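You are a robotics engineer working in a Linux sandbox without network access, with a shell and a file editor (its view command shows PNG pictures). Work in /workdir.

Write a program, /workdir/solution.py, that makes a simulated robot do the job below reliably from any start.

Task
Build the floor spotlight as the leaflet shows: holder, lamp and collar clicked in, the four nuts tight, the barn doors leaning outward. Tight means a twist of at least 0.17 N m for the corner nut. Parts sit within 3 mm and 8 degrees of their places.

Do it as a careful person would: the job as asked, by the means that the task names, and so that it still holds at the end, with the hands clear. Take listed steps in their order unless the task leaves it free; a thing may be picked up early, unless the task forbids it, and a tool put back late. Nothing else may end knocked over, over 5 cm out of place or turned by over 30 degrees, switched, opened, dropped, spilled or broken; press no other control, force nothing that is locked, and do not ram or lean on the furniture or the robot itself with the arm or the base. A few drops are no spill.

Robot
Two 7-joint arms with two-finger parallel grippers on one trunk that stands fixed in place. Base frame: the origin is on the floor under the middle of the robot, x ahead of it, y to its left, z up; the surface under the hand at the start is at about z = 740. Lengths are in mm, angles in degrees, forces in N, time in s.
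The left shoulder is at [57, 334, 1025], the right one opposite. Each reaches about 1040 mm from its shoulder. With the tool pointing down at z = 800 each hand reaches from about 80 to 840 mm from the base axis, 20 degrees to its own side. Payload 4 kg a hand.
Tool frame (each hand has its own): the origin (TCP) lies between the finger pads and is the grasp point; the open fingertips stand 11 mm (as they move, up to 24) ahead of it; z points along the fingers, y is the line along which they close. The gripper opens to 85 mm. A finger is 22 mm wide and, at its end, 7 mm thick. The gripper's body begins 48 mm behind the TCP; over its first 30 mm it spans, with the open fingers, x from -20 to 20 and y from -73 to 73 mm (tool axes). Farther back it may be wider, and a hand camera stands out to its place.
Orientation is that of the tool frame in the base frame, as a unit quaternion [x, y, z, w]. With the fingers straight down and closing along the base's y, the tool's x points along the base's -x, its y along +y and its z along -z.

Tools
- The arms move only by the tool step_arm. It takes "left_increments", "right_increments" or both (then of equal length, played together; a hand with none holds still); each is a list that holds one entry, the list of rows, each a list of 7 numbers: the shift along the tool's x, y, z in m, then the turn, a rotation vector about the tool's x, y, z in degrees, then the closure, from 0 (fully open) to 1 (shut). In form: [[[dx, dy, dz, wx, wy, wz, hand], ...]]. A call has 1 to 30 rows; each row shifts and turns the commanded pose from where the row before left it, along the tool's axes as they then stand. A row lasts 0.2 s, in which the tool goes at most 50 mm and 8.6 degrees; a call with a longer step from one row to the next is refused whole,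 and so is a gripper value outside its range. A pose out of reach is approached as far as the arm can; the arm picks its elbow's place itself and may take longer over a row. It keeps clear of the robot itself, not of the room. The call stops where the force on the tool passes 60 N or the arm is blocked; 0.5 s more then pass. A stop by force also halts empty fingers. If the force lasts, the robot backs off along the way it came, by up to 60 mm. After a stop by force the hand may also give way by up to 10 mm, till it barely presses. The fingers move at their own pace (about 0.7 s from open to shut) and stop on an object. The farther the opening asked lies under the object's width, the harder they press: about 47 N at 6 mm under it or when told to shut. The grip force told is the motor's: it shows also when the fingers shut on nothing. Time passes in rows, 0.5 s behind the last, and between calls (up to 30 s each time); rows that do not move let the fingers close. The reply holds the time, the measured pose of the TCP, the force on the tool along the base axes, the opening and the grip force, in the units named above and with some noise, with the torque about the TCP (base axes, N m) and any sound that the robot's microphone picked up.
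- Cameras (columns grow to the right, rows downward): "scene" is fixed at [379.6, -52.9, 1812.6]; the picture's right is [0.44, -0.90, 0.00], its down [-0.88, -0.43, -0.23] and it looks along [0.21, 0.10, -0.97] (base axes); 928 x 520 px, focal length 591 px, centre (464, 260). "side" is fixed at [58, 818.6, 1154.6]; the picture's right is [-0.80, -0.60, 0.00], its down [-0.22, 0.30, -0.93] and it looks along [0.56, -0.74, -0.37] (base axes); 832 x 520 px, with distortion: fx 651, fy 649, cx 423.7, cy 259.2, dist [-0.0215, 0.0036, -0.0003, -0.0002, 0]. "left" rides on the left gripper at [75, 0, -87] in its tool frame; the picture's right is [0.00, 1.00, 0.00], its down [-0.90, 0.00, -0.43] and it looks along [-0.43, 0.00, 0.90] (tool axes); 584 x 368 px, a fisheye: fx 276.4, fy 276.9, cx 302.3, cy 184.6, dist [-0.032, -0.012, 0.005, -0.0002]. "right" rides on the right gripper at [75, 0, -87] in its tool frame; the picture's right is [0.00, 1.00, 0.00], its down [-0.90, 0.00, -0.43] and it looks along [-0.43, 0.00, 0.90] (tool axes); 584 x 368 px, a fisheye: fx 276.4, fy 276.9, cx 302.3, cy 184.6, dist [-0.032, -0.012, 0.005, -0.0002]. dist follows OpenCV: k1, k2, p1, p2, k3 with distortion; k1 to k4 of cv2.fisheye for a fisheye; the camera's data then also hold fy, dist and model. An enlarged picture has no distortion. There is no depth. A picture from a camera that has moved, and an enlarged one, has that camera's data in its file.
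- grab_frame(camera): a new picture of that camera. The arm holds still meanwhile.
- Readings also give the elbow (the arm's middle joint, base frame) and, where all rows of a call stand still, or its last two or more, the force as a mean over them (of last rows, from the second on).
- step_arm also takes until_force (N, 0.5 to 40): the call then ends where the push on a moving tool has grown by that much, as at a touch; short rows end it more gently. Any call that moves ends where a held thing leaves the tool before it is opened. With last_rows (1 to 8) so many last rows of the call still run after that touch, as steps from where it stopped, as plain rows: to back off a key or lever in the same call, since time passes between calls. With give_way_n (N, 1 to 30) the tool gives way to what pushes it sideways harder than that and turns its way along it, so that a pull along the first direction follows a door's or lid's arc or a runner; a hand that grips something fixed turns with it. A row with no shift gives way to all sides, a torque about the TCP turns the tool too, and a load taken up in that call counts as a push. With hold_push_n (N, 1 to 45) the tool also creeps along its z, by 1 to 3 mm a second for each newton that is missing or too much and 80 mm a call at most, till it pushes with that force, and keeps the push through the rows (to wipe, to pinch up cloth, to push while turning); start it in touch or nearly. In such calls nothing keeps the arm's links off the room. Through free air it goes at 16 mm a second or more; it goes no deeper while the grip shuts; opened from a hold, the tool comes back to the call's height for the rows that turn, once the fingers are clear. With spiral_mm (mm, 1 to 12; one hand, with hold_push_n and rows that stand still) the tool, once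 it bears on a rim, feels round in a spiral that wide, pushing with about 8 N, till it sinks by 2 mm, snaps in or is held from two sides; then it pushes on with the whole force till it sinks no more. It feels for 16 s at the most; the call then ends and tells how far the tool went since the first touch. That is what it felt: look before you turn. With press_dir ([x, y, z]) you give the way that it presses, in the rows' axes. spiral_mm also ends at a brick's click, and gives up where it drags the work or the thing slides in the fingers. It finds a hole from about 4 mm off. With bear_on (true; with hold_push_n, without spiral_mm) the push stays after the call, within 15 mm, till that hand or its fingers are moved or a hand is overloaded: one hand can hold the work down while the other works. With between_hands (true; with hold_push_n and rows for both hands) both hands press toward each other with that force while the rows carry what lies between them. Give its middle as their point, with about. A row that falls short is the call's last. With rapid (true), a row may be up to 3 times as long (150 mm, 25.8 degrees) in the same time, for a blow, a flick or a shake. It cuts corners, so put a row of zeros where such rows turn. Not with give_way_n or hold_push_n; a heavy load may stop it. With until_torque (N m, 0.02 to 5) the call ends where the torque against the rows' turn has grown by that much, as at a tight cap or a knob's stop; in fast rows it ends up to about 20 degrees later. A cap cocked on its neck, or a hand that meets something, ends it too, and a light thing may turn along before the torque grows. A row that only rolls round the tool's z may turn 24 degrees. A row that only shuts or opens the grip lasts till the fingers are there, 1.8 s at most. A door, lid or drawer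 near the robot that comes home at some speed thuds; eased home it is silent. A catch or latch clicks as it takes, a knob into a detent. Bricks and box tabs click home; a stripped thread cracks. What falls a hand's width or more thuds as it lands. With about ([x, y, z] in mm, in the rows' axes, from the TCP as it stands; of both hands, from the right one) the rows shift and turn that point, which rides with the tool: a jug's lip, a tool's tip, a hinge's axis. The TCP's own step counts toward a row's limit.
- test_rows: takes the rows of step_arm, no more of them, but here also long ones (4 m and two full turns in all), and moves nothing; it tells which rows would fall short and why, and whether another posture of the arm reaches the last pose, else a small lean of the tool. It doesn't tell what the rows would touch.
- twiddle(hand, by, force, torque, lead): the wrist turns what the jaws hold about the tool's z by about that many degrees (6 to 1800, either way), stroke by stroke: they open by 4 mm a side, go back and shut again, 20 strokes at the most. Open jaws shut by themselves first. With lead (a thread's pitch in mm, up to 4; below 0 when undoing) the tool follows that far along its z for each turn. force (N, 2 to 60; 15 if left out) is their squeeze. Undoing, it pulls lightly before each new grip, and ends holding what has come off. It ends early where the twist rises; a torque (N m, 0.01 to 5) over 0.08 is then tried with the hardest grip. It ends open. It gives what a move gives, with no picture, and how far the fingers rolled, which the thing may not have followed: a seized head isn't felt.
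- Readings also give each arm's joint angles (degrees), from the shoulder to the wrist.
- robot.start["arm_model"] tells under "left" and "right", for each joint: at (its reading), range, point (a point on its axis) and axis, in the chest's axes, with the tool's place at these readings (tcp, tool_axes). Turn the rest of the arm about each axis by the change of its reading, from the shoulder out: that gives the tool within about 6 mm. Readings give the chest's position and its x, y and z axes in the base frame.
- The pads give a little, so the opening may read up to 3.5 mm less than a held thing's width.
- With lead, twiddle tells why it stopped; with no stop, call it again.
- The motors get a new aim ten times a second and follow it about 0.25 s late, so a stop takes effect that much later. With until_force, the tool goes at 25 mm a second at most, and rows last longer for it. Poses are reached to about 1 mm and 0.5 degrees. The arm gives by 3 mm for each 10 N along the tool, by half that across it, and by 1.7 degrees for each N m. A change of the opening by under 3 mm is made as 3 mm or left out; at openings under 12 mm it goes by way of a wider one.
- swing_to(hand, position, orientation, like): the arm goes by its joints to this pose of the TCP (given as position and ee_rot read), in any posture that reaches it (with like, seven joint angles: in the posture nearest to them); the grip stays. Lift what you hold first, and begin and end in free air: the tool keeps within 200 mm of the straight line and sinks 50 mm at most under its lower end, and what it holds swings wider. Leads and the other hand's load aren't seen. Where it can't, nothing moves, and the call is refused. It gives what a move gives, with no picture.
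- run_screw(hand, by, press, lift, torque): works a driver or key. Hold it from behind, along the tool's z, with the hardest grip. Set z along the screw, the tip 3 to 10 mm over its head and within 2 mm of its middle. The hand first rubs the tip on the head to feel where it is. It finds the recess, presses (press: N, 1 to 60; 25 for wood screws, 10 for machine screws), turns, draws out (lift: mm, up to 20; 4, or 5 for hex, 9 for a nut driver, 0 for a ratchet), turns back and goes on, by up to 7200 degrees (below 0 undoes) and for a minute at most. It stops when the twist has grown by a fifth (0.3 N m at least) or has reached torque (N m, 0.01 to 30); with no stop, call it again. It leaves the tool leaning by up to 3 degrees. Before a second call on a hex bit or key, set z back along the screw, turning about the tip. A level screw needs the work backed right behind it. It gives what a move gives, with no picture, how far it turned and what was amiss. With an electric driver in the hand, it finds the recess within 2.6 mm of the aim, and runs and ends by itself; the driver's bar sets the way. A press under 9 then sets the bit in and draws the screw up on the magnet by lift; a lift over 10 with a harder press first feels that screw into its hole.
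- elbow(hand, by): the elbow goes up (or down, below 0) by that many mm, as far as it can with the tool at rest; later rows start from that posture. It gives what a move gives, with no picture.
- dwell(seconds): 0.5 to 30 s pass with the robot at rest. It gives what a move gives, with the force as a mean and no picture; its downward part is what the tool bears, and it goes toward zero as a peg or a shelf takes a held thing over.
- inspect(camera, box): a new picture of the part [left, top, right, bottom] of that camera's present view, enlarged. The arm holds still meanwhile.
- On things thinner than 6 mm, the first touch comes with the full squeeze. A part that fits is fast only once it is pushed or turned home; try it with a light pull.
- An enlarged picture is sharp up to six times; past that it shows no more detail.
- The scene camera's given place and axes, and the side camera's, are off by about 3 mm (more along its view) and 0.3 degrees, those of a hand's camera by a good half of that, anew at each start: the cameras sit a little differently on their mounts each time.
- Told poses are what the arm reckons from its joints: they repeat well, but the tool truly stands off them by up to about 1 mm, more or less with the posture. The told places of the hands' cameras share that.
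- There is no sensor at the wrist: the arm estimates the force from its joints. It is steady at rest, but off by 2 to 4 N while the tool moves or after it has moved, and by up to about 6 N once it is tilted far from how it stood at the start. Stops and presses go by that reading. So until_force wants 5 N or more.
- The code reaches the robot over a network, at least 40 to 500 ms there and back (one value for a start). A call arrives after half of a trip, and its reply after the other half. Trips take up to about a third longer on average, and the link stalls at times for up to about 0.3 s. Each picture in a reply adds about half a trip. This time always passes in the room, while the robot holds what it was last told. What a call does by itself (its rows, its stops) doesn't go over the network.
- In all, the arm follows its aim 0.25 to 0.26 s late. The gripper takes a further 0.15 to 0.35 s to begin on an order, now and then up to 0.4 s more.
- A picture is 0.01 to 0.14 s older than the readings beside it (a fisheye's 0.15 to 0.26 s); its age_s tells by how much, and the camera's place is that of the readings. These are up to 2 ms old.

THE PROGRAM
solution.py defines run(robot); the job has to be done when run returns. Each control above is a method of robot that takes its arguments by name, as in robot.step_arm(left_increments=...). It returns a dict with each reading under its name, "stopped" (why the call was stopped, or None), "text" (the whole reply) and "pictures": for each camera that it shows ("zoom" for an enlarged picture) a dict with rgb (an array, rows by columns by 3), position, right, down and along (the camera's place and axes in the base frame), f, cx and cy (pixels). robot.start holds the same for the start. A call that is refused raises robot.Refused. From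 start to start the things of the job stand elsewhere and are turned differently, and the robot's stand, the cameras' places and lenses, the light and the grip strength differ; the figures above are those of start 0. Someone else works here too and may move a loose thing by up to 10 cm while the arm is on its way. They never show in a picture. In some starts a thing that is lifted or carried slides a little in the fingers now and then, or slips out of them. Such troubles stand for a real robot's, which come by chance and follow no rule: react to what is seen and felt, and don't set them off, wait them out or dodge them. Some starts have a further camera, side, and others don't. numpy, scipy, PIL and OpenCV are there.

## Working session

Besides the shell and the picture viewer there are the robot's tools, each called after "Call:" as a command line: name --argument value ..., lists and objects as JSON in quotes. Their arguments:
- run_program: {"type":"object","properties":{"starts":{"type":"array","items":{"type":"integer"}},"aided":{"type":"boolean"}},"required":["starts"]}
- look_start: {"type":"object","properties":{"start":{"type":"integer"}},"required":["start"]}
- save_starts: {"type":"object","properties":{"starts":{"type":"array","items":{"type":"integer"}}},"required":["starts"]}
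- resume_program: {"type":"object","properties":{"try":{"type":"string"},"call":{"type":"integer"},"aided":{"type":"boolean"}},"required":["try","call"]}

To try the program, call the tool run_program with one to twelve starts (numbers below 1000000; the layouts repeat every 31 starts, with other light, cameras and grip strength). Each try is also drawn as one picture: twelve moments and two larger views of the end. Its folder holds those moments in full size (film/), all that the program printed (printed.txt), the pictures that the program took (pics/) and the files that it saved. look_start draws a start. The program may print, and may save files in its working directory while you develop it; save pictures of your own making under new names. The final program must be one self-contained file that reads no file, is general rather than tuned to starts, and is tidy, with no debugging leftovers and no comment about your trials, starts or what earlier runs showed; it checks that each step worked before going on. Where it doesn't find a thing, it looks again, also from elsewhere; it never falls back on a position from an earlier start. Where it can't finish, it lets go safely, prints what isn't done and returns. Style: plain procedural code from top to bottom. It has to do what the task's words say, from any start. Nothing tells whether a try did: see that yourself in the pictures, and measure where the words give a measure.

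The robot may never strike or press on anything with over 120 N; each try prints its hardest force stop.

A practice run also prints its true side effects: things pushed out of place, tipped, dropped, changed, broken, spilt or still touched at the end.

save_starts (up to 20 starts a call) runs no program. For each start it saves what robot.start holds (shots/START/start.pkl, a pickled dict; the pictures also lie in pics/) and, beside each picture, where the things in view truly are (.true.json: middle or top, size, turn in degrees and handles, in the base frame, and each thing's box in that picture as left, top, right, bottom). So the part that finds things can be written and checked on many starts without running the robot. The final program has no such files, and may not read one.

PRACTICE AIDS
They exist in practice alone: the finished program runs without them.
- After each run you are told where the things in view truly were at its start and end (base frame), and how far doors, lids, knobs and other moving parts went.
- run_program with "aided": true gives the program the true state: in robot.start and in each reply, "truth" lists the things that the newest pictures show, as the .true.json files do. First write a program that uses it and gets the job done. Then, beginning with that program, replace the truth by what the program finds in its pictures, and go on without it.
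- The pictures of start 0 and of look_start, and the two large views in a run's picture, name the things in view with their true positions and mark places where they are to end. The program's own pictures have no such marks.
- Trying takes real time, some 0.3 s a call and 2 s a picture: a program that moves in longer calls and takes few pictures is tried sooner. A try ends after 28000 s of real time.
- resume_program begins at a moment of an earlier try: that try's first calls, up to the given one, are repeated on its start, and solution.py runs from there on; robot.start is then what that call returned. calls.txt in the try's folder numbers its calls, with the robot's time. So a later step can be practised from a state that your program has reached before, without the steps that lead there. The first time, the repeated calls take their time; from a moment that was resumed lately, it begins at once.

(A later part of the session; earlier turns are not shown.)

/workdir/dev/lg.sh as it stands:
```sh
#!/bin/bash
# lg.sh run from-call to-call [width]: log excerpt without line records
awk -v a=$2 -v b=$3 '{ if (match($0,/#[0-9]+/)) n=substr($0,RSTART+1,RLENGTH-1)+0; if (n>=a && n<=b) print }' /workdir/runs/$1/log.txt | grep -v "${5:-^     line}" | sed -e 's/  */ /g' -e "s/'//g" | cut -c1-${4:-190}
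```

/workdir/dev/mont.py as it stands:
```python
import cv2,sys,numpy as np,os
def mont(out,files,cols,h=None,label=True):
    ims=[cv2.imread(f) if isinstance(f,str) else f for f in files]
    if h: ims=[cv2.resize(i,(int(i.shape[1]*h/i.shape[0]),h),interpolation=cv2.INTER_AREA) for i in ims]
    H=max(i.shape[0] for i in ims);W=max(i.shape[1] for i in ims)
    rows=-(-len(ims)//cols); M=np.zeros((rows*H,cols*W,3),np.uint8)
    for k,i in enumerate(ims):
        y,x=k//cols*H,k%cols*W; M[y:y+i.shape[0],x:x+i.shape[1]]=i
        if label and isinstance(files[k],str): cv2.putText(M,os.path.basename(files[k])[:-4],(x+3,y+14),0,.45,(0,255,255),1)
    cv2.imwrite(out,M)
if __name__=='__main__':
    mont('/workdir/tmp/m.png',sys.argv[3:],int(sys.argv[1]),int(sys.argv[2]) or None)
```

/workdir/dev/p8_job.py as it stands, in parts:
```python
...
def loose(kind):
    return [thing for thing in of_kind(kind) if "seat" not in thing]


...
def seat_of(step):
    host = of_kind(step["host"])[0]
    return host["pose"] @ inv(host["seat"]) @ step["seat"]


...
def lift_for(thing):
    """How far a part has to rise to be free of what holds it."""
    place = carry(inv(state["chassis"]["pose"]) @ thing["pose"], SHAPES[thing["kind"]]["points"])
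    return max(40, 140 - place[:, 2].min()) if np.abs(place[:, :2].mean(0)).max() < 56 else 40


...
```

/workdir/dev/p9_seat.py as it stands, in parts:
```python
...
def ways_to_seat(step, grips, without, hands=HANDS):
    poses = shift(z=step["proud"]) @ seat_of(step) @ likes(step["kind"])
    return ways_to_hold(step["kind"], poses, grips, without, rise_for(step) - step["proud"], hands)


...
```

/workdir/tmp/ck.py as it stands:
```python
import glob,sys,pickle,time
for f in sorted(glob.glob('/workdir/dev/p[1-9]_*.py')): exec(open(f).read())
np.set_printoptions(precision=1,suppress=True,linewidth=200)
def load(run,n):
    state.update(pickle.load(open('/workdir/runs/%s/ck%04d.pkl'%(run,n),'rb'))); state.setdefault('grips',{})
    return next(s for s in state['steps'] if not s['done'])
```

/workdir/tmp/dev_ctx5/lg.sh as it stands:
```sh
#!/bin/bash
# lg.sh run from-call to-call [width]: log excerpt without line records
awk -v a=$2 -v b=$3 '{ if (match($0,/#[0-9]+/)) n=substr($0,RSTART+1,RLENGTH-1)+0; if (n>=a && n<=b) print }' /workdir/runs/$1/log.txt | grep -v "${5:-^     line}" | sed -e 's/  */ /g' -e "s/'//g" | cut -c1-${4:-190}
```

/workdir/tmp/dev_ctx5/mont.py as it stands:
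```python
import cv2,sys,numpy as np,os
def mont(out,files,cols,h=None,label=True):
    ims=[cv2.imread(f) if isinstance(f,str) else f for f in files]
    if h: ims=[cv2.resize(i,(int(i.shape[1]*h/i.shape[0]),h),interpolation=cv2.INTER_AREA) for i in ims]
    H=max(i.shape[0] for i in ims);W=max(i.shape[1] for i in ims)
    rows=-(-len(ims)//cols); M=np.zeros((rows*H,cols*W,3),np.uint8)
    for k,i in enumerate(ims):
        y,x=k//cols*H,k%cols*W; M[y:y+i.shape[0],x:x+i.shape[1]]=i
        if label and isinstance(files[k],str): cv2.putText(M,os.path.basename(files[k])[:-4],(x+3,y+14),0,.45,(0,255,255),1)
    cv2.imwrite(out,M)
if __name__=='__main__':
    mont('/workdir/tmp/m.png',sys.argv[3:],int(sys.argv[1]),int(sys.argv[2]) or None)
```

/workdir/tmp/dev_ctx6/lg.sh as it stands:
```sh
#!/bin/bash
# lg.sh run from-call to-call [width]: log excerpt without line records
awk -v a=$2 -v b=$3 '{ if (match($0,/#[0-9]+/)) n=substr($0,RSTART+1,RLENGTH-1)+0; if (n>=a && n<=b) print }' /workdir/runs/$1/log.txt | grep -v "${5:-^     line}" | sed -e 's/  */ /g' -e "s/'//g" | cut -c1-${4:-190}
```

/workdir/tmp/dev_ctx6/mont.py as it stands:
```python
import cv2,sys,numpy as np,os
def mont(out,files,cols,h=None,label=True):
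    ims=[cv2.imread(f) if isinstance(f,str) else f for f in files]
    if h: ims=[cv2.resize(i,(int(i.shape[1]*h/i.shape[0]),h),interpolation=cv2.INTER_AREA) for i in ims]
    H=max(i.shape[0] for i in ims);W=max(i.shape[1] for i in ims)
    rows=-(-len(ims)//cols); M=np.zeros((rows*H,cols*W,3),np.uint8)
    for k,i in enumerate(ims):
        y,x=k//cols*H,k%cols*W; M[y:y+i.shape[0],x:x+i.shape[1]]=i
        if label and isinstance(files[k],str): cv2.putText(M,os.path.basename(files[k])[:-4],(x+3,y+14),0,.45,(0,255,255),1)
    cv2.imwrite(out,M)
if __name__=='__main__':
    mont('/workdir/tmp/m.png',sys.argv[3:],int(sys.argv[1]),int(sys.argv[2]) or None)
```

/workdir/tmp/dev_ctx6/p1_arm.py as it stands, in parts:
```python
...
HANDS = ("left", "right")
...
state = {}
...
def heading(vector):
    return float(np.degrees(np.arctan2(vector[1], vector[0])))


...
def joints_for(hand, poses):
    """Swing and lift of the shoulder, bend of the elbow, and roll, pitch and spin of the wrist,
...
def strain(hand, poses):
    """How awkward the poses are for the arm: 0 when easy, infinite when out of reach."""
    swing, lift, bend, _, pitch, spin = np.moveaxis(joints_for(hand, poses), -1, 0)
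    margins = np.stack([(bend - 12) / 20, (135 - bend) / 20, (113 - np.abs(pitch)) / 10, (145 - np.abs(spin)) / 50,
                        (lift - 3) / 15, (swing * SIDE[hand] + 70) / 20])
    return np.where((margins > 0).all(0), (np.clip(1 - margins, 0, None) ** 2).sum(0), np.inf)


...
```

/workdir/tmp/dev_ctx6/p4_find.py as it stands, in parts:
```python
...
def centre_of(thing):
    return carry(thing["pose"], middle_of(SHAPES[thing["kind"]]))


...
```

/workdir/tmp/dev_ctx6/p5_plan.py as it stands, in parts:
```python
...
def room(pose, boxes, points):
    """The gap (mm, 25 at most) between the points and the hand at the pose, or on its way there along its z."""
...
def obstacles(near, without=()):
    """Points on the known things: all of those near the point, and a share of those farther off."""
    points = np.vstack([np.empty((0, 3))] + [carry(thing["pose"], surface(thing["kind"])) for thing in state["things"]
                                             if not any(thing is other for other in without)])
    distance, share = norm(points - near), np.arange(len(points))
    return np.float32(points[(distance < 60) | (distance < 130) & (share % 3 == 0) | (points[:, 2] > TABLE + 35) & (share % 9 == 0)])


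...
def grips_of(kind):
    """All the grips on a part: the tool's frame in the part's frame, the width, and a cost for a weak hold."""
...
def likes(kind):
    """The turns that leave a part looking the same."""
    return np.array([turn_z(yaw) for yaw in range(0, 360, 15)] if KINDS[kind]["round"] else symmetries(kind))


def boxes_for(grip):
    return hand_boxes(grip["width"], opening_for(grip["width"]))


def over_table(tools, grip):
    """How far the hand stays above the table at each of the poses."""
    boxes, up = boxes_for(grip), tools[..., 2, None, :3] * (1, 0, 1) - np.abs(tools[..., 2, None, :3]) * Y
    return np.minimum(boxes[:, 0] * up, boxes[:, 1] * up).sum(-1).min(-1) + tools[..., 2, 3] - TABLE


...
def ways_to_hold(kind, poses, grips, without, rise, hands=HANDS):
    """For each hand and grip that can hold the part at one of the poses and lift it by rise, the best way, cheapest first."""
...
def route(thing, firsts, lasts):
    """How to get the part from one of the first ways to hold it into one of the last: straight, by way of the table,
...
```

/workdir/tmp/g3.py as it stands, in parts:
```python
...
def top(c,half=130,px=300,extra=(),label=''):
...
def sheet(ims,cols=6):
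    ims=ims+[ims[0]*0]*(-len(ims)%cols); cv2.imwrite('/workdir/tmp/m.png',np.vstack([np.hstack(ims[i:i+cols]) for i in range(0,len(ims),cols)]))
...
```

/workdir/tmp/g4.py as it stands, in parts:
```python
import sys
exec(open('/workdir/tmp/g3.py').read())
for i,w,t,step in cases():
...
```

```bash
cd /workdir && sed -n 765,830p runs/030_start16/log.txt | grep -v "truth off" | sed -e 's/  */ /g' | cut -c1-220; echo ......; tail -32 runs/030_start16/log.txt | cut -c1-200; cat runs/030_start16/printed.txt | tail -20
```

```text
 line left err [0.6 0.2 0.1] [0.0 0.1 -0.1]
 #804 t1471 step_arm {'until_force': 10} [435.1 406.3 916.4] F [-0.7 0.0 -1.2] w 21.8 
 line left err [0.7 0.2 0.1] [0.0 0.1 -0.1]
 locate studs 0.66 at [439.4 473.0 862.9] moved [-1.0 0.1 0.4] [-0.0 0.0 -1.0] o0806_162.jpg 0.1s
 locate nut 0.89 at [435.3 406.2 898.6] moved [0.1 0.1 -0.1] [-0.3 0.0 0.0] o0806_163.jpg 0.0s
 > feel_in #806 t1472 real2482
 line left err [-0.5 -0.6 -0.1] [-0.3 0.1 -0.1]
 #808 t1475 step_arm {'until_force': 8} [432.3 406.5 902.7] F [0.2 1.0 -0.7] w 21.8 
 line left err [0.2 0.3 -0.0] [0.2 0.0 -0.1]
 line left err [-0.7 -0.4 -0.4] [0.2 0.0 -0.1]
 #810 t1478 step_arm {'until_force': 6} [432.0 405.7 892.3] F [0.4 0.9 0.8] w 21.8 stopped in row 7 (left hand): the force on the tool changed by as much as was asked; the commanded pose now lies on the row's line, as fa
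 line left err [-0.5 -0.3 0.6] [-0.0 -0.2 -0.0]
 > check_seat #812 t1481 real2496
 locate studs 0.00 at [439.4 473.0 862.9] moved [0.0 0.0 0.0] [0.0 -0.0 0.0] o0814_164.jpg 0.0s
 locate nut 0.89 at [432.3 406.1 874.4] moved [-0.2 -0.1 -0.6] [0.3 -0.0 0.0] o0814_165.jpg 0.0s
 locate nut 0.90 at [432.2 405.9 874.1] moved [-0.0 0.3 -0.4] [0.3 -0.1 0.0] o0814_166.jpg 0.0s
STEP 12 nut #814
 > tighten #814 t1482 real2498
 travel left [432.4 406.2 922.3] ways 1 lack 0 err [-0.0 0.4 -0.8] [-0.2 0.1 -0.0] q3 98 3s
 locate mount 0.66 at [440.1 474.2 860.0] moved [0.2 0.7 -0.3] [0.1 -0.0 -0.1] o0818_167.jpg 0.1s
 locate nut 0.87 at [432.2 406.4 874.6] moved [-0.3 -0.4 0.0] [-0.0 0.0 0.1] o0820_168.jpg 0.0s
 line left err [0.2 -0.5 -0.1] [0.2 -0.0 0.1]
 #822 t1493 step_arm {'until_force': 8} [432.3 406.5 898.2] F [-0.6 1.4 -0.4] w 29.9 
 line left err [0.1 0.1 0.0] [0.2 -0.0 0.1]
 > holds_twist #858 t1597 real2792
 shut left 21.8 F [2.5 3.7 -1.5]
 holds False [-0.01, 0.01, 0.06, 0.1, 0.11, -0.13, -0.03, 0.1] [-0.02, -0.09, 0.13, 0.07, -0.05, 0.03, 0.03, 0.1]
 > holds_twist #880 t1629 real2869
 shut left 22.1 F [-4.7 -5.4 0.5]
 holds False [-0.04, 0.03, -0.07, 0.01, 0.02, -0.06, -0.01, 0.08] [-0.04, 0.03, -0.01, 0.03, 0.1, -0.04, 0.02, 0.05]
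 #900 t1652 step_arm {} [435.5 413.6 891.8] F [-1.5 0.1 -1.3] w 19.0 stopped in row 6 (left hand): the held thing left the tool; the commanded pose is now the measured one
 line left err [-0.3 0.7 -0.2] [0.0 0.1 0.0]
 locate mount 0.73 at [423.6 475.6 860.5] moved [-16.4 1.4 0.5] [0.0 -0.0 -8.1] o0904_169.jpg 0.1s
 locate nut 0.70 at [406.5 410.0 868.3] moved [0.2 0.4 -0.4] [-0.0 0.0 0.0] o0906_170.jpg 0.0s
 !! tighten the nut is not tight
 > recover #906 t1658 real2948
STEP 12 nut #907
 > tighten #907 t1661 real2951
 travel left [406.3 409.6 922.3] ways 2 lack 0 err [-0.4 -0.4 -0.1] [-0.1 0.2 -0.1] q3 23 8s
 locate mount 0.67 at [424.7 475.7 860.2] moved [1.0 0.1 -0.3] [0.0 -0.0 -0.2] o0912_171.jpg 0.1s
 locate nut 0.90 at [407.3 409.8 868.5] moved [0.2 -0.1 0.1] [0.0 0.0 0.0] o0914_172.jpg 0.0s
 line left err [0.9 -0.3 -0.2] [-0.1 0.2 0.1]
 #916 t1675 step_arm {'until_force': 8} [406.9 409.6 892.0] F [-0.3 0.2 -0.8] w 28.6 
 line left err [-0.4 -0.1 0.0] [-0.1 0.3 0.1]
 > holds_twist #916 t1675 real2966
 shut left 21.1 F [-3.4 0.1 0.5]
 holds True [0.23, 0.05, 0.16, -0.03, 0.09, 0.18, -0.02, -0.01] [0.25, 0.13, 0.35, 0.23, 0.33, 0.37, 0.21, 0.27]
 line left err [0.3 -0.0 -0.1] [0.1 -0.3 -0.2]
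 locate mount 0.83 at [424.5 475.4 860.6] moved [-0.2 -0.3 0.4] [0.0 0.1 -0.1] o0938_173.jpg 0.1s
 locate nut 0.85 at [407.2 409.5 868.7] moved [0.2 0.1 -0.1] [0.0 -0.0 -0.0] o0940_174.jpg 0.0s
STEP 13 lens #940
 plan 3.1 first:left lean17 w54 gap10 gc0.9 last:left lean17 w54 gap4 gc0.9 0.7s
 travel left [392.3 318.5 870.4] ways 2 lack 0 err [-0.3 0.0 -0.5] [0.3 0.4 0.0] q3 12 5s
 > refine #942 t1710 real3032
 locate lens 0.89 at [366.9 333.1 749.6] moved [0.1 0.5 0.1] [0.1 -0.1 -0.2] o0944_175.jpg 0.0s
STEP 13 lens #944
 plan 0.1 first:left lean17 w54 gap10 gc0.9 last:left lean17 w54 gap4 gc0.9 0.7s
 > pick_up #944 t1711 real3035
 travel left [374.5 328.8 803.5] ways 26 lack 46 err [0.0 -0.2 -0.3] [0.2 0.1 0.2] q3 12 2s
 locate lens 0.81 at [367.0 333.1 749.6] moved [0.1 0.0 0.0] [0.1 -0.0 -0.2] o0948_176.jpg 0.0s
......
  > make_sure #1245 t2271 real3796
  > study #1245 t2271 real3796
   travel left [302.2 511.8 922.0] ways 1 lack 0 err [-0.1 -0.3 -0.2] [-0.3 -0.1 -0.3] q3 -17 2s
   travel left [343.9 435.3 922.0] ways 1 lack 0 err [0.2 0.7 0.1] [0.2 -0.2 0.1] q3 -7 2s
STEP 18 leaf #1252
  plan inf  0.9s
  > recover #1252 t2278 real3811
STEP 18 leaf #1253
  > make_sure #1253 t2290 real3820
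  > study #1253 t2290 real3820
   travel left [301.9 511.7 922.0] ways 1 lack 0 err [0.7 -0.9 -0.1] [-0.0 0.0 0.2] q3 -18 2s
   travel left [343.6 435.2 922.0] ways 1 lack 0 err [-0.0 1.0 0.3] [0.1 -0.1 -0.0] q3 -8 2s
STEP 18 leaf #1260
  plan inf  2.0s
  > recover #1260 t2297 real3837
STEP 18 leaf #1261
  > make_sure #1261 t2310 real3844
  > study #1261 t2310 real3844
   travel left [302.1 511.7 922.0] ways 1 lack 0 err [0.4 -0.1 -0.1] [-0.1 -0.0 0.1] q3 -18 2s
   travel left [343.8 435.2 922.0] ways 1 lack 0 err [-0.4 -0.2 -0.2] [0.1 -0.1 -0.0] q3 -8 2s
STEP 18 leaf #1268
  plan inf  2.3s
  > recover #1268 t2317 real3861
STEP 18 leaf #1269
  > make_sure #1269 t2330 real3869
  > study #1269 t2330 real3869
   travel left [302.0 511.8 922.0] ways 1 lack 0 err [0.8 -0.2 0.0] [-0.1 0.2 0.0] q3 -18 2s
   travel left [343.8 435.3 922.0] ways 1 lack 0 err [0.3 -0.0 -0.3] [0.1 0.1 0.1] q3 -8 2s
STEP 18 leaf #1276
  plan inf  1.5s
  > recover #1276 t2337 real3885
STEP 18 leaf #1277
ring: the ring is not where it was
nut: the nut is not tight
leaf: the leaf is not where it was
leaf: there is no way to take a leaf to its seat
leaf: there is no way to take a leaf to its seat
leaf: there is no way to take a leaf to its seat
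leaf: there is no way to take a leaf to its seat
leaf: there is no way to take a leaf to its seat
leaf: there is no way to take a leaf to its seat
calls 1277 sim 2350 real 3892 cpu 258 steps 18
```

```bash
cd /workdir && for s in 16 24 0; do echo "== $s"; awk '/^STEP/{st=$2} /travel/{ for(i=1;i<=NF;i++) if($i=="q3") q=$(i+1); if (st!=last) printf "\n%s:", st; last=st; printf " %s%s%s", substr($2,1,1), q, ($3=="[197.0"?"P":"") }' runs/030_start$s/log.txt; echo; done; awk '$4=="elbow"{print $2-prev} {prev=$2}' runs/030_start16/calls.txt | tr '\n' ' '
```

```text
== 16
 l17P r70P l29 l25 l4
1: l12 l11 l20
2: l10 l39 l35 l32 l32 l6 l22 l-0 l-1 l0 l6 l22 l47P r-14 r24P l-29 l-30 l21 l-6
3: l1 l6 l22 l1 l35P l16 l29 l13 l41 l7 l6 l-13
4: l27 l24 l-12 r-79 r-30
5: r39P l30 l27 l-4 r-68 r-25
6: r33P l34 l31 l12 r-62 r-88
7: r31P l34 l30 l10 r-71 r-89
8: r35P l-0 l-0 l-12
9: l-22 l-19 l-8 l40
10: l41 l38 l54 l101
11: l43 l41 l62 l112
12: l58 l50 l84 l98 l23
13: l12 l12 l32
14: l8 l8 l7 l18
15: l-3 l-3 l-1
16: l24 l42 l24 l37 l35 l52 l17 l36 l16 l36 l30 l30 l12 r-28 l52P r-5 l-6 r18P l10 r-11 r-66
17: r-0P l2 l2 l-13 r-61 l-1P r-10 l-12 r7P l-21 r-34 r-28
18: r-21P l-16 l-7 l-17 l-7 l-18 l-8 l-18 l-8 l-18 l-8
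== 24
 l40P r-28P l23 l22 l5
1: l26 l24 l5
2: l-11 l17 l32 l28 l-4 l40P r-13
3: r6P l18 l18 l6
4: l29P r-36 r-34 r-36 l-35 l-77
5: r-1P l-28 l-27 l-25 r-48 r-17
6: r0P l-25 l-24 l-3 r-60 r-47
7: l21P r-17 r-17 r2 l-55 l-46
8: l-11P r3 r3 r-16
9: r11 r11 r-25 r-28
10: r3 r8 r-13 r-11 l-36 l-21 l67P r-26
11: r-16 r-14 r-3 r5P l1
12: l66P r3 r2 r-20 r-51
13: r-49 r-46 r-36
14: r-34 r-35 r-51 r-47
15: r-53 r-48 r-46
16: r-18P l1 l18 l-5 l24 l36P r-29 r-49 r-32P l-11 l13 l8 l7 l-15 r-50 l16P r-22 l-5 l-9
17: r-14P l-73 l-72 l-75 r-48 l-44P r-6 l-0 l0 l64P r-4 l-60 l0 l63P r-1 l-55 l-0 l63P r18 r-14 r-32 r-41 r-39 r-63 l-19 r-13P l-10 r-65 r-65 r-12P l-10 r-65 r-66 r-14P l-10 r-66 r-66 r-13P l13
== 0
 l-15P r25P l-34 l-27 l-50
1: l-38 l-35 l-48
2: l-50 l-35 l-41 l-39 l-71 r-29 l-25P r8 r32P l-34
3: l-52 l-50 l-30 l-20 l-19 l-16
4: l-40 l-36 l-32 r-21 r-21
5: r-7P l-42 l-37 l-37 r-25 r-18
6: r-10P l-46 l-42 l-12 r-71 r-65
7: r-11P l-43 l-40 l-13 r-70 r-58
8: l5P r-17 r-16 r-19
9: r2P l-10 l-10 l-10 l7
10: l26 l25 l15 l62
11: l63P r-35 r-34 r-10 r1P l16
12: l75P r-16 r-14 r-32 r0P l26
13: l34 l32 l24
14: l77P r-18 r-17 r-14 r10P l16
15: l36P r-18 r-16 r-32
16: r-6 r-24 r20P l-24 l1 l-7 l10 l-1 l28 l40P r-29 r-26 r-37 l8 r18P l-11 r-62 r21
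17: r46P l36 l31 l21 r-17 l41P r21 l-22 l-23
18: r40P l2 l1 l-22 r-17 l38P r-16 l-30 l-37
19: l19P r-1 r-0 r8 l-20 r28P l9 r-25 r-29 l22P r29P
1 2.5 1.3 1 1.7 1.6 1 1.1 1.9 2.5 1 1 1 1 1 
```

```bash
cd /workdir && export OMP_NUM_THREADS=1 OPENBLAS_NUM_THREADS=1
cat > tmp/a2.py <<'E'
exec(open('/workdir/tmp/ck.py').read())
step=load(sys.argv[1],int(sys.argv[2])); kind=step['kind']
print(kind, state['chassis']['pose'][:3,3], heading(state['chassis']['pose'][:3,0]), seat_of(step)[:3,3])
for thing in loose(kind):
    firsts = ways_to_hold(kind, thing["pose"] @ likes(kind), grips_of(kind), [thing], lift_for(thing))
    lasts=ways_to_seat(step, grips_of(kind), [thing])
    print(centre_of(thing),thing['pose'][2,:3],len(firsts),len(lasts))
    for w in firsts[:4]+lasts[:8]:
        t=w['pose']@w['grip']['frame']; print('  ',w['hand'],'w%.0f'%w['grip']['width'],'gap%.1f'%w['gap'],'c%.1f'%w['cost'],'gc%.1f'%w['grip']['cost'],t[:3,2],joints_for(w['hand'],t))
    print(route(thing,firsts,lasts)['cost'])
E
python3 tmp/a2.py 030_start16 1252; ls runs/030_start8/*.pkl | tail -30 | tr '\n' ' '; cat runs/030_start8/printed.txt
```

```text
leaf [425.1 475.1 738.4] -59.235625469099816 [394.2 457.3 887.1]
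[296.1 458.9 743.7] [ 0.   0.9 -0.4] 0 133
   left w3 gap17.7 c0.9 gc0.6 [ 0.   0.6 -0.8] [-17.   19.1 122.4  44.9  57.8   3.9]
   left w3 gap19.3 c0.9 gc0.6 [ 0.   0.6 -0.8] [-17.2  19.1 122.2  44.7  58.    4. ]
   left w3 gap14.3 c0.9 gc0.7 [ 0.   0.6 -0.8] [-17.8  20.5 121.3  44.6  57.9   3.2]
   right w3 gap17.7 c1.0 gc0.6 [ 0.   0.6 -0.8] [ 60.5  55.1  51.3  23.7  41.1 -80.9]
   right w3 gap19.3 c1.0 gc0.6 [ 0.   0.6 -0.8] [ 60.4  54.9  51.6  23.8  41.  -81.1]
   left w3 gap25.0 c0.8 gc0.8 [ 0.   0.6 -0.8] [-17.7  18.2 121.8  43.9  59.2   4.7]
   right w3 gap17.7 c1.0 gc0.6 [ 0.   0.6 -0.8] [60.5 55.1 51.3 23.7 41.1 99.1]
   right w3 gap19.3 c1.0 gc0.6 [ 0.   0.6 -0.8] [60.4 54.9 51.6 23.8 41.  98.9]
inf
runs/030_start8/ck0027.pkl runs/030_start8/ck0032.pkl runs/030_start8/ck0042.pkl runs/030_start8/ck0060.pkl runs/030_start8/ck0077.pkl runs/030_start8/ck0081.pkl runs/030_start8/ck0091.pkl runs/030_start8/ck0108.pkl runs/030_start8/ck0115.pkl runs/030_start8/ck0119.pkl runs/030_start8/ck0120.pkl runs/030_start8/ck0127.pkl runs/030_start8/ck0131.pkl runs/030_start8/ck0141.pkl runs/030_start8/ck0148.pkl runs/030_start8/ck0149.pkl runs/030_start8/ck0156.pkl runs/030_start8/ck0160.pkl runs/030_start8/ck0161.pkl runs/030_start8/ck0168.pkl runs/030_start8/ck0169.pkl runs/030_start8/ck0176.pkl runs/030_start8/ck0177.pkl lamp: there is no way to take a lamp to its seat
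lamp: the lamp could not be gripped
lamp: there is no way to take a lamp to its seat
lamp: there is no way to take a lamp to its seat
lamp: there is no way to take a lamp to its seat
lamp: there is no way to take a lamp to its seat
calls 177 sim 321 real 528 cpu 100 steps 2
```

```bash
cd /workdir && export OMP_NUM_THREADS=1 OPENBLAS_NUM_THREADS=1; cat tmp/g3.py | head -50; ls runs/030_start16/pics | tail -5; ls runs/030_start16/*.jpg | tail -3; ls runs/030_start8/pics | tail -12;  dev/lg.sh 030_start8 108 150 200
```

```text
import sys; argv=sys.argv[1:]; __name__='x'
exec(open('/workdir/tmp/g1.py').read())
def top(c,half=130,px=300,extra=(),label=''):
    im=np.full((px,px,3),90,np.uint8); s=px/2/half
    P=lambda p:np.int32(np.stack([px/2-(p[...,1]-c[1])*s,px/2-(p[...,0]-c[0])*s],-1).round())
    cv2.fillPoly(im,[P(state['table'])],(225,225,225))
    tris=[]
    for t in state['things']:
        sh=SHAPES[t['kind']]; T=carry(t['pose'],sh['triangles']); n=sh['facing']@t['pose'][:3,:3].T
        col=np.array((60,130,190) if not KINDS[t['kind']]['loose'] else (0,220,240) if t['kind']=='lamp' else (200,120,90) if t['kind']=='leaf' else (120,120,120))
        tris+=[(a[:,2].mean(),a,col*(0.55+0.3*b[2]+0.25*b[0])+min(a[:,2].mean()-740,30)*1.5) for a,b in zip(T,n) if b[2]>0]
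    for z,a,col in sorted(tris,key=lambda x:x[0]): cv2.fillConvexPoly(im,P(a),col.clip(0,255).tolist())
    for k,pose,col in extra:
        for u in P(carry(pose,SHAPES[k]['points'])): cv2.circle(im,tuple(map(int,u)),0,col)
    for h in HANDS:
        d=state['shoulder'][h][:2]-c[:2]; cv2.line(im,tuple(map(int,P(c[:2]+unit(d)*90))),tuple(map(int,P(c[:2]+unit(d)*130))),(0,0,255),1)
    cv2.putText(im,label+' '+' '.join('%d'%norm(state['shoulder'][h][:2]-c[:2]) for h in HANDS),(3,14),0,.5,(0,0,200),1)
    cv2.rectangle(im,(0,0),(px-1,px-1),(0,0,0)); return im
def sheet(ims,cols=6):
    ims=ims+[ims[0]*0]*(-len(ims)%cols); cv2.imwrite('/workdir/tmp/m.png',np.vstack([np.hstack(ims[i:i+cols]) for i in range(0,len(ims),cols)]))
import re
def cases():
    for l in open('/workdir/tmp/cases.txt'):
        i=int(l.split()[0])
        for k,w,c in re.findall(r'(lamp|leaf):(NOPICK|NONE)\[([^\]]*)\]',l):
            c=np.array(c.split(),float); upto(i,2 if k=='lamp' else 16)
            t=min(loose(k),key=lambda t:norm(centre_of(t)-c))
            if k=='leaf':
                for n,o in enumerate([o for o in loose(k) if o is not t][:3]): seat(STEPS[16+n],o)
            yield i,w,t,STEPS[2 if k=='lamp' else 19]
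if argv==['draw']: sheet([top(centre_of(t),label='%d %s'%(i,w)) for i,w,t,step in cases()])
972_zoom.png
996_zoom.json
996_zoom.png
998_zoom.json
998_zoom.png
runs/030_start16/o1232_240.jpg
runs/030_start16/o1232_241.jpg
runs/030_start16/o1232_242.jpg
184_zoom.json
184_zoom.png
189_zoom.json
189_zoom.png
195_zoom.json
195_zoom.png
198_zoom.json
198_zoom.png
204_zoom.json
204_zoom.png
207_zoom.json
207_zoom.png
STEP 1 reflector #108
STEP 2 lamp #108
 > make_sure #108 t157 real240
 > study #108 t157 real240
 travel left [544.5 435.4 922.0] ways 2 lack 0 err [0.6 -0.1 0.4] [0.2 -0.0 -0.2] q3 -37 4s
 travel left [555.4 349.0 922.0] ways 1 lack 0 err [0.5 1.8 0.2] [0.2 -0.2 0.1] q3 -17 2s
STEP 2 lamp #115
 plan 13.1 first:left lean9 w43 gap1 gc1.8 down:left lean0 w43 gap25 gc1.8 9.5s
 travel left [556.0 391.2 873.7] ways 1 lack 0 err [-0.0 -0.4 -0.5] [-0.0 0.2 0.2] q3 -27 1s
 > refine #117 t178 real272
 locate lamp 0.70 at [580.8 392.6 753.8] moved [-0.4 -0.1 -0.1] [0.1 -0.1 -0.2] o0119_025.jpg 0.0s
 truth off [0.2 -1.6 -0.8] tilt 90 mine 90 yaw 5.0 mine -175
 locate leaf rack 0.58 at [534.3 378.2 756.9] moved [0.4 0.6 6.7] [0.2 0.5 -0.5] o0119_026.jpg 0.1s
 locate leaf 0.64 at [543.9 438.9 748.1] moved [0.2 1.1 -2.0] [-0.3 0.6 1.1] o0119_027.jpg 0.1s
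 truth off [-0.9 0.1 -4.1] tilt 114 mine 113 yaw 13.0 mine 13
STEP 2 lamp #119
 plan inf 1.4s
 > recover #119 t180 real275
STEP 2 lamp #120
 > make_sure #120 t184 real278
 > study #120 t184 real278
 travel left [545.5 432.2 922.0] ways 1 lack 0 err [-0.4 -0.3 0.3] [0.0 -0.1 -0.2] q3 -40 1s
 travel left [555.9 345.7 922.0] ways 1 lack 0 err [0.1 0.6 0.1] [-0.3 -0.3 0.2] q3 -20 2s
STEP 2 lamp #127
 plan 14.4 first:left lean7 w44 gap1 gc3.4 down:left lean9 w44 gap25 gc3.4 11.1s
 travel left [573.2 405.6 875.6] ways 1 lack 0 err [-0.1 -0.4 0.7] [-0.0 -0.1 -0.2] q3 -33 2s
 > refine #129 t203 real308
 locate lamp 0.67 at [581.2 392.6 753.3] moved [0.1 0.0 -0.2] [-0.1 -0.0 -0.0] o0131_028.jpg 0.1s
 truth off [-0.2 -1.6 -0.3] tilt 90 mine 91 yaw 5.0 mine -175
STEP 2 lamp #131
 plan 11.7 first:left lean7 w44 gap1 gc3.4 down:left lean9 w44 gap25 gc3.4 19.0s
 > pick_up #131 t204 real329
 travel left [576.1 398.2 805.8] ways 1 lack 0 err [-0.3 -0.5 -0.6] [0.2 0.0 -0.3] q3 -30 1s
 locate lamp 0.70 at [580.8 392.3 753.3] moved [-0.4 -0.3 0.0] [0.0 0.0 0.3] o0135_029.jpg 0.1s
 truth off [0.2 -1.3 -0.3] tilt 90 mine 91 yaw 5.0 mine 2
 #137 t218 step_arm {until_force: 8} [577.0 394.8 776.3] F [2.3 -0.6 0.6] w 52.4 
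 #138 t220 step_arm {} [578.9 404.1 783.9] F [1.6 3.8 2.1] w 0.0 stopped in row 1 (left hand): the held thing left the tool; the commanded pose is now the measured one
 shut left 0.0 F [1.6 3.8 2.1]
 !! pick_up the lamp could not be gripped
 > recover #140 t223 real344
STEP 2 lamp #141
 > make_sure #141 t226 real346
 > study #141 t226 real346
 travel left [545.5 432.0 922.0] ways 1 lack 0 err [-0.1 0.9 0.5] [-0.2 0.2 -0.1] q3 -39 2s
 travel left [555.9 345.5 922.0] ways 1 lack 0 err [0.8 0.6 0.3] [-0.3 -0.0 0.2] q3 -21 2s
STEP 2 lamp #148
 plan inf 9.0s
 > recover #148 t233 real366
STEP 2 lamp #149
 > make_sure #149 t243 real373
 > study #149 t243 real373
 travel left [547.4 425.5 922.0] ways 1 lack 0 err [-0.5 -0.3 0.1] [0.3 0.1 0.1] q3 -39 2s
 travel left [556.6 338.9 922.0] ways 1 lack 0 err [0.9 -0.1 -0.1] [-0.3 0.1 -0.1] q3 -19 2s
```

```bash
cd /workdir && ls runs/030_start16/pics | sort -n | tail -4; ls runs/030_start8/pics | sort -n | grep png | tail -22 | tr '\n' ' '; python3 dev/mont.py 3 480 runs/030_start8/o0119_025.jpg runs/030_start8/o0119_026.jpg runs/030_start8/o0135_029.jpg runs/030_start8/pics/204_zoom.png runs/030_start8/pics/207_zoom.png $(ls runs/030_start16/pics/*.png | sort -t/ -k4 -n | tail -1)
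```

```text
1337_zoom.json
1337_zoom.png
1340_zoom.json
1340_zoom.png
102_zoom.png 109_zoom.png 113_zoom.png 115_zoom.png 120_zoom.png 129_zoom.png 134_zoom.png 137_zoom.png 142_zoom.png 148_zoom.png 151_zoom.png 156_zoom.png 161_zoom.png 172_zoom.png 175_zoom.png 181_zoom.png 184_zoom.png 189_zoom.png 195_zoom.png 198_zoom.png 204_zoom.png 207_zoom.png 
```

View /workdir/tmp/m.png

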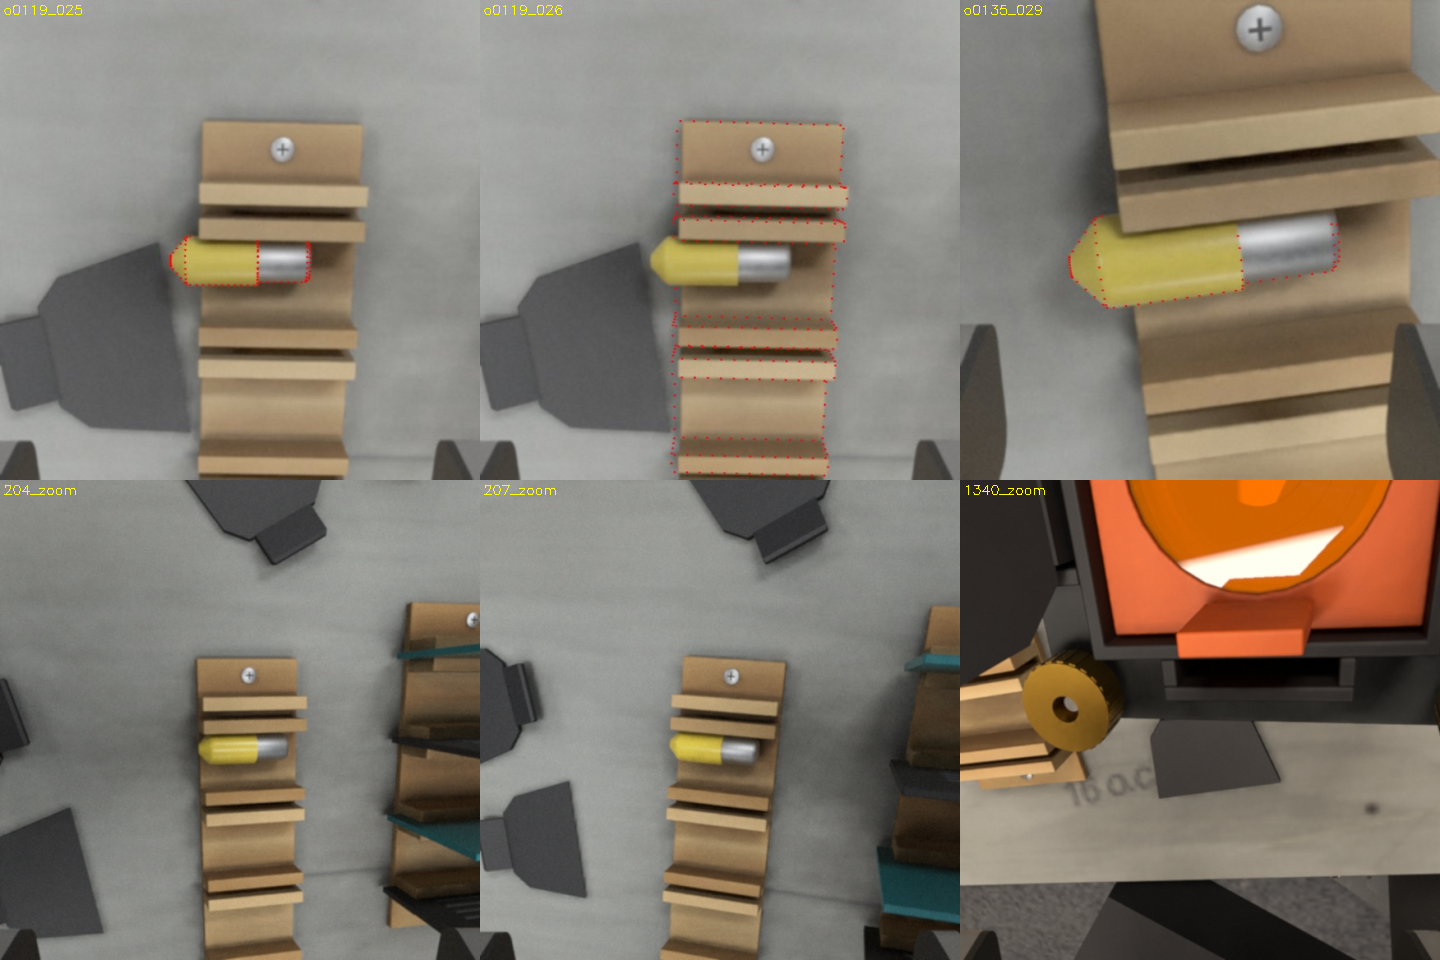

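```bash
cd /workdir && export OMP_NUM_THREADS=1 OPENBLAS_NUM_THREADS=1; cat > tmp/a3.py <<'E'
exec(open('/workdir/tmp/ck.py').read())
src=open('/workdir/tmp/g3.py').read(); exec(src[src.index('def top'):src.index('import re')])
step=load('030_start16',1252); kind='leaf'; thing=loose(kind)[0]
points=obstacles(centre_of(thing),[thing])
for hand in HANDS:
  rows=[]
  for g in grips_of(kind):
    t=thing['pose']@g['frame']
    if over_table(t,g)>-0.3 and t[2,2]<0:
        rows.append((room(t,boxes_for(g),points),g['width'],g['cost'],t[:3,2],joints_for(hand,t),strain(hand,t)))
  for r in sorted(rows,key=lambda r:-r[0])[:14]: print(hand,'gap%.0f w%.0f gc%.1f'%r[:3],*r[3:])
sheet([top(centre_of(thing),200,500)],1)
E
python3 tmp/a3.py
```

```text
left gap15 w30 gc1.8 [ 0.6  0.6 -0.5] [ -47.6  121.8  169.4  -61.9 -100.3 -109. ] inf
left gap14 w30 gc1.3 [ 0.6  0.6 -0.5] [ -43.   124.3  171.5  -62.3 -106.9 -110.6] inf
left gap14 w30 gc1.4 [ 0.6  0.6 -0.5] [ -47.6  121.5  169.   -61.8  -99.9 -108.3] inf
left gap13 w30 gc2.9 [ 0.6  0.6 -0.5] [ -45.   122.5  170.   -62.9 -103.  -108.9] inf
left gap13 w30 gc2.5 [ 0.6  0.6 -0.5] [ -45.   122.2  169.7  -62.8 -102.8 -108.4] inf
left gap12 w30 gc1.6 [ 0.5  0.5 -0.7] [  -8.1  116.2  180.   -51.7 -135.7  -83. ] inf
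left gap12 w30 gc1.6 [ 0.5  0.5 -0.7] [  -8.1  116.2  180.   -51.7 -135.7   97. ] inf
left gap12 w30 gc1.2 [ 0.6  0.5 -0.7] [ -15.6  126.   180.   -64.2 -135.4 -102.9] inf
left gap12 w30 gc3.0 [ 0.5  0.5 -0.7] [  -6.5  114.3  180.   -50.  -135.7  -79.7] inf
left gap12 w30 gc3.0 [ 0.5  0.5 -0.7] [  -6.5  114.3  180.   -50.  -135.7  100.3] inf
left gap11 w30 gc1.3 [ 0.5  0.5 -0.7] [  -8.1  117.   180.   -52.3 -136.2  -83.9] inf
left gap11 w30 gc1.3 [ 0.5  0.5 -0.7] [  -8.1  117.   180.   -52.3 -136.2   96.1] inf
left gap11 w30 gc2.5 [ 0.5  0.5 -0.7] [  -6.5  114.9  180.   -50.4 -136.   -80.3] inf
left gap11 w30 gc2.5 [ 0.5  0.5 -0.7] [  -6.5  114.9  180.   -50.4 -136.    99.7] inf
right gap15 w30 gc1.8 [ 0.6  0.6 -0.5] [ 85.9  72.8  64.8  77.6 -37.7 -49.6] inf
right gap14 w30 gc1.3 [ 0.6  0.6 -0.5] [ 85.6  72.4  64.   81.6 -36.  -53.6] inf
right gap14 w30 gc1.4 [ 0.6  0.6 -0.5] [ 85.9  73.   64.7  77.5 -37.7 -49.5] inf
right gap13 w30 gc2.9 [ 0.6  0.6 -0.5] [ 85.8  72.8  64.3  78.2 -37.4 -50.5] inf
right gap13 w30 gc2.5 [ 0.6  0.6 -0.5] [ 85.8  72.9  64.2  78.1 -37.4 -50.4] inf
right gap12 w30 gc1.6 [ 0.5  0.5 -0.7] [ 82.8  70.5  54.7 -60.2  32.   86.5] inf
right gap12 w30 gc1.6 [ 0.5  0.5 -0.7] [ 82.8  70.5  54.7 -60.2  32.  -93.5] inf
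right gap12 w30 gc1.2 [ 0.6  0.5 -0.7] [ 83.5  70.6  57.6 -70.3  31.4  97.1] inf
right gap12 w30 gc3.0 [ 0.5  0.5 -0.7] [ 82.6  70.6  54.  -59.3  32.2  85.3] inf
right gap12 w30 gc3.0 [ 0.5  0.5 -0.7] [ 82.6  70.6  54.  -59.3  32.2 -94.7] inf
right gap11 w30 gc1.3 [ 0.5  0.5 -0.7] [ 82.8  70.6  54.7 -60.3  32.   86.7] inf
right gap11 w30 gc1.3 [ 0.5  0.5 -0.7] [ 82.8  70.6  54.7 -60.3  32.  -93.3] inf
right gap11 w30 gc2.5 [ 0.5  0.5 -0.7] [ 82.6  70.7  54.  -59.4  32.2  85.5] inf
right gap11 w30 gc2.5 [ 0.5  0.5 -0.7] [ 82.6  70.7  54.  -59.4  32.2 -94.5] inf
```

View /workdir/tmp/m.png

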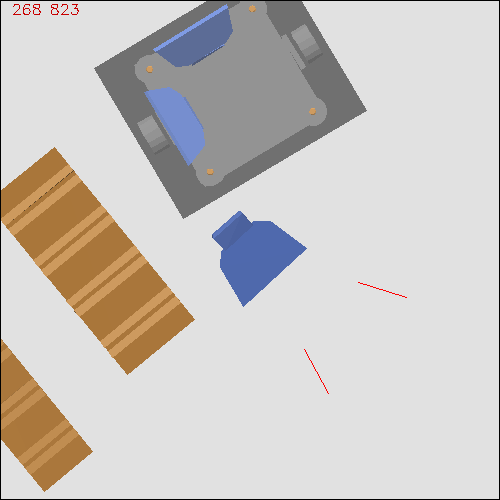

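```bash
cd /workdir && cat runs/030_start13/printed.txt; dev/lg.sh 030_start13 400 480 200 | head -90
```

```text
lamp: the lamp could not be gripped
plain panel: the plain panel has slipped
plain panel: the plain panel is not where it was
plain panel: the plain panel is not where it was
plain panel: the plain panel is not where it was
plain panel: the plain panel is not where it was
plain panel: the plain panel will not go in
plain panel: the plain panel will not go in
plain panel: the plain panel will not go in
calls 596 sim 943 real 1389 cpu 107 steps 7
 #401 t614 step_arm {until_force: 8} [517.7 426.8 831.7] F [-1.9 -1.5 -1.8] w 13.6 
 shut left 2.8 F [-2.0 -1.6 -1.4]
STEP 6 plain panel #403
 plan 0.0 last:left lean8 w3 gap14 gc0.7 0.0s
 > put_home #403 t616 real870
 travel left [597.5 204.1 976.2] ways 2 lack 0 err [0.3 0.8 1.5] [-0.2 -0.4 0.1] q3 4 5s
 > call_witness #404 t621 real879
 travel right [535.2 -5.4 1032.9] ways 1 lack 0 err [-0.7 0.5 0.4] [0.3 0.1 0.3] q3 -71 5s
 locate chassis 0.74 at [590.1 249.4 805.6] moved [-0.2 0.3 0.1] [0.0 -0.0 0.1] o0408_095.jpg 0.2s
 locate chassis 0.73 at [589.9 248.9 805.8] moved [-0.1 -0.5 0.3] [-0.0 0.0 -0.0] o0410_096.jpg 0.1s
 travel right [634.8 43.0 961.0] ways 1 lack 0 err [0.2 -0.8 -0.5] [-0.1 -0.3 -0.1] q3 -65 3s
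 locate chassis 0.75 at [589.9 248.8 805.9] moved [0.0 -0.2 0.1] [-0.0 -0.0 -0.0] o0413_097.jpg 0.1s
 locate chassis 0.72 at [591.0 248.4 805.4] moved [1.1 -0.6 -0.4] [-0.0 -0.0 -0.3] o0415_098.jpg 0.1s
 locate plain panel 0.82 at [589.3 205.2 930.4] moved [-2.4 0.9 -0.3] [0.6 -0.0 0.2] o0415_099.jpg 0.2s
 truth off [0.7 -0.2 -0.4] tilt 0 mine 0 yaw -179.0 mine 1
 > feel_in #415 t635 real903
 #417 t639 step_arm {until_force: 8} [600.0 203.3 945.8] F [-2.5 -0.6 -1.5] w 2.8 
 #419 t645 step_arm {until_force: 6} [600.3 202.8 860.4] F [-4.3 -0.5 -0.7] w 2.8 
 #420 t646 step_arm {until_force: 6} [600.3 202.8 860.3] F [-2.4 -1.2 -0.8] w 2.8 stopped in row 3 (left hand): the force on the tool changed by as much as was asked; the commanded pose now lies on th
 > check_seat #422 t649 real932
 locate chassis 0.67 at [590.0 248.7 805.9] moved [0.1 -0.2 0.1] [-0.0 -0.0 0.0] o0424_100.jpg 0.2s
 locate chassis 0.77 at [591.0 248.0 805.4] moved [1.0 -0.7 -0.5] [0.0 0.0 -0.4] o0426_101.jpg 0.1s
 locate plain panel 0.77 at [590.7 203.7 813.3] moved [-0.0 0.0 0.3] [0.8 -0.0 -0.0] o0426_102.jpg 0.1s
 truth off [1.3 -0.7 0.7] tilt 0 mine 1 yaw -179.0 mine 1
 locate plain panel 0.86 at [591.4 203.1 813.5] moved [0.0 0.0 -0.3] [0.1 0.3 0.3] o0426_103.jpg 0.1s
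 truth off [0.6 -0.1 0.5] tilt 0 mine 0 yaw -179.0 mine 1
STEP 6 plain panel #426
STEP 7 plain panel #426
 > seek #426 t651 real936
 > survey #426 t651 real936
 travel left [197.0 706.0 960.0] ways 1 lack 0 err [1.8 0.5 0.2] [0.1 0.3 -0.2] q3 29 5s
 travel right [197.0 -706.0 960.0] ways 1 lack 0 err [-1.1 0.4 0.5] [-0.1 -0.2 -0.2] q3 -9 6s
STEP 7 plain panel #439
 > make_sure #439 t664 real956
 > study #439 t664 real956
 travel left [567.9 491.8 922.0] ways 1 lack 0 err [0.6 1.4 1.2] [-0.3 -0.0 0.4] q3 2 3s
 travel left [587.4 406.9 922.0] ways 1 lack 0 err [-0.3 0.1 -0.3] [0.3 -0.0 -0.4] q3 19 2s
 !! make_sure the plain panel is not where it was
 > recover #446 t676 real972
STEP 7 plain panel #447
 > study #447 t685 real978
 travel left [548.2 509.6 998.0] ways 1 lack 0 err [-0.1 0.5 0.1] [-0.4 -0.4 -0.4] q3 6 2s
 travel left [577.5 382.3 998.0] ways 1 lack 0 err [-0.5 0.6 -1.0] [0.2 -0.1 0.2] q3 17 2s
STEP 7 plain panel #454
 plan 2.2 first:left lean32 w3 gap22 gc0.7 last:left lean8 w3 gap14 gc0.7 0.2s
 travel left [585.7 534.0 903.4] ways 1 lack 0 err [0.1 0.2 -0.9] [-0.1 0.2 -0.3] q3 19 4s
 > refine #456 t700 real992
 locate plain panel 0.24 at [589.6 455.9 778.4] moved [-0.3 -0.1 0.0] [-0.0 0.1 0.2] o0458_104.jpg 0.0s
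 truth off [9.4 -12.9 7.6] tilt 2 mine 40 yaw -77.0 mine 107
 !! refine the plain panel is not where it was
 > recover #458 t701 real993
STEP 7 plain panel #459
 > study #459 t704 real994
 travel left [530.6 509.0 998.0] ways 1 lack 0 err [0.4 -0.2 -0.1] [0.0 -0.1 0.4] q3 4 4s
 travel left [560.8 381.9 998.0] ways 1 lack 0 err [0.1 0.7 1.0] [0.1 -0.2 -0.1] q3 11 2s
STEP 7 plain panel #466
 > seek #466 t713 real1007
 > survey #466 t713 real1007
 travel left [197.0 706.0 960.0] ways 1 lack 0 err [-0.1 -0.6 0.4] [-0.1 0.2 -0.1] q3 30 9s
STEP 7 plain panel #477
 > make_sure #477 t722 real1021
 > study #477 t722 real1021
 travel left [567.1 490.2 922.0] ways 1 lack 0 err [0.4 1.1 0.0] [-0.2 0.2 0.3] q3 4 3s
 travel left [586.4 405.3 922.0] ways 1 lack 0 err [0.7 0.8 0.4] [0.3 -0.2 0.3] q3 22 2s
 !! make_sure the plain panel is not where it was
```

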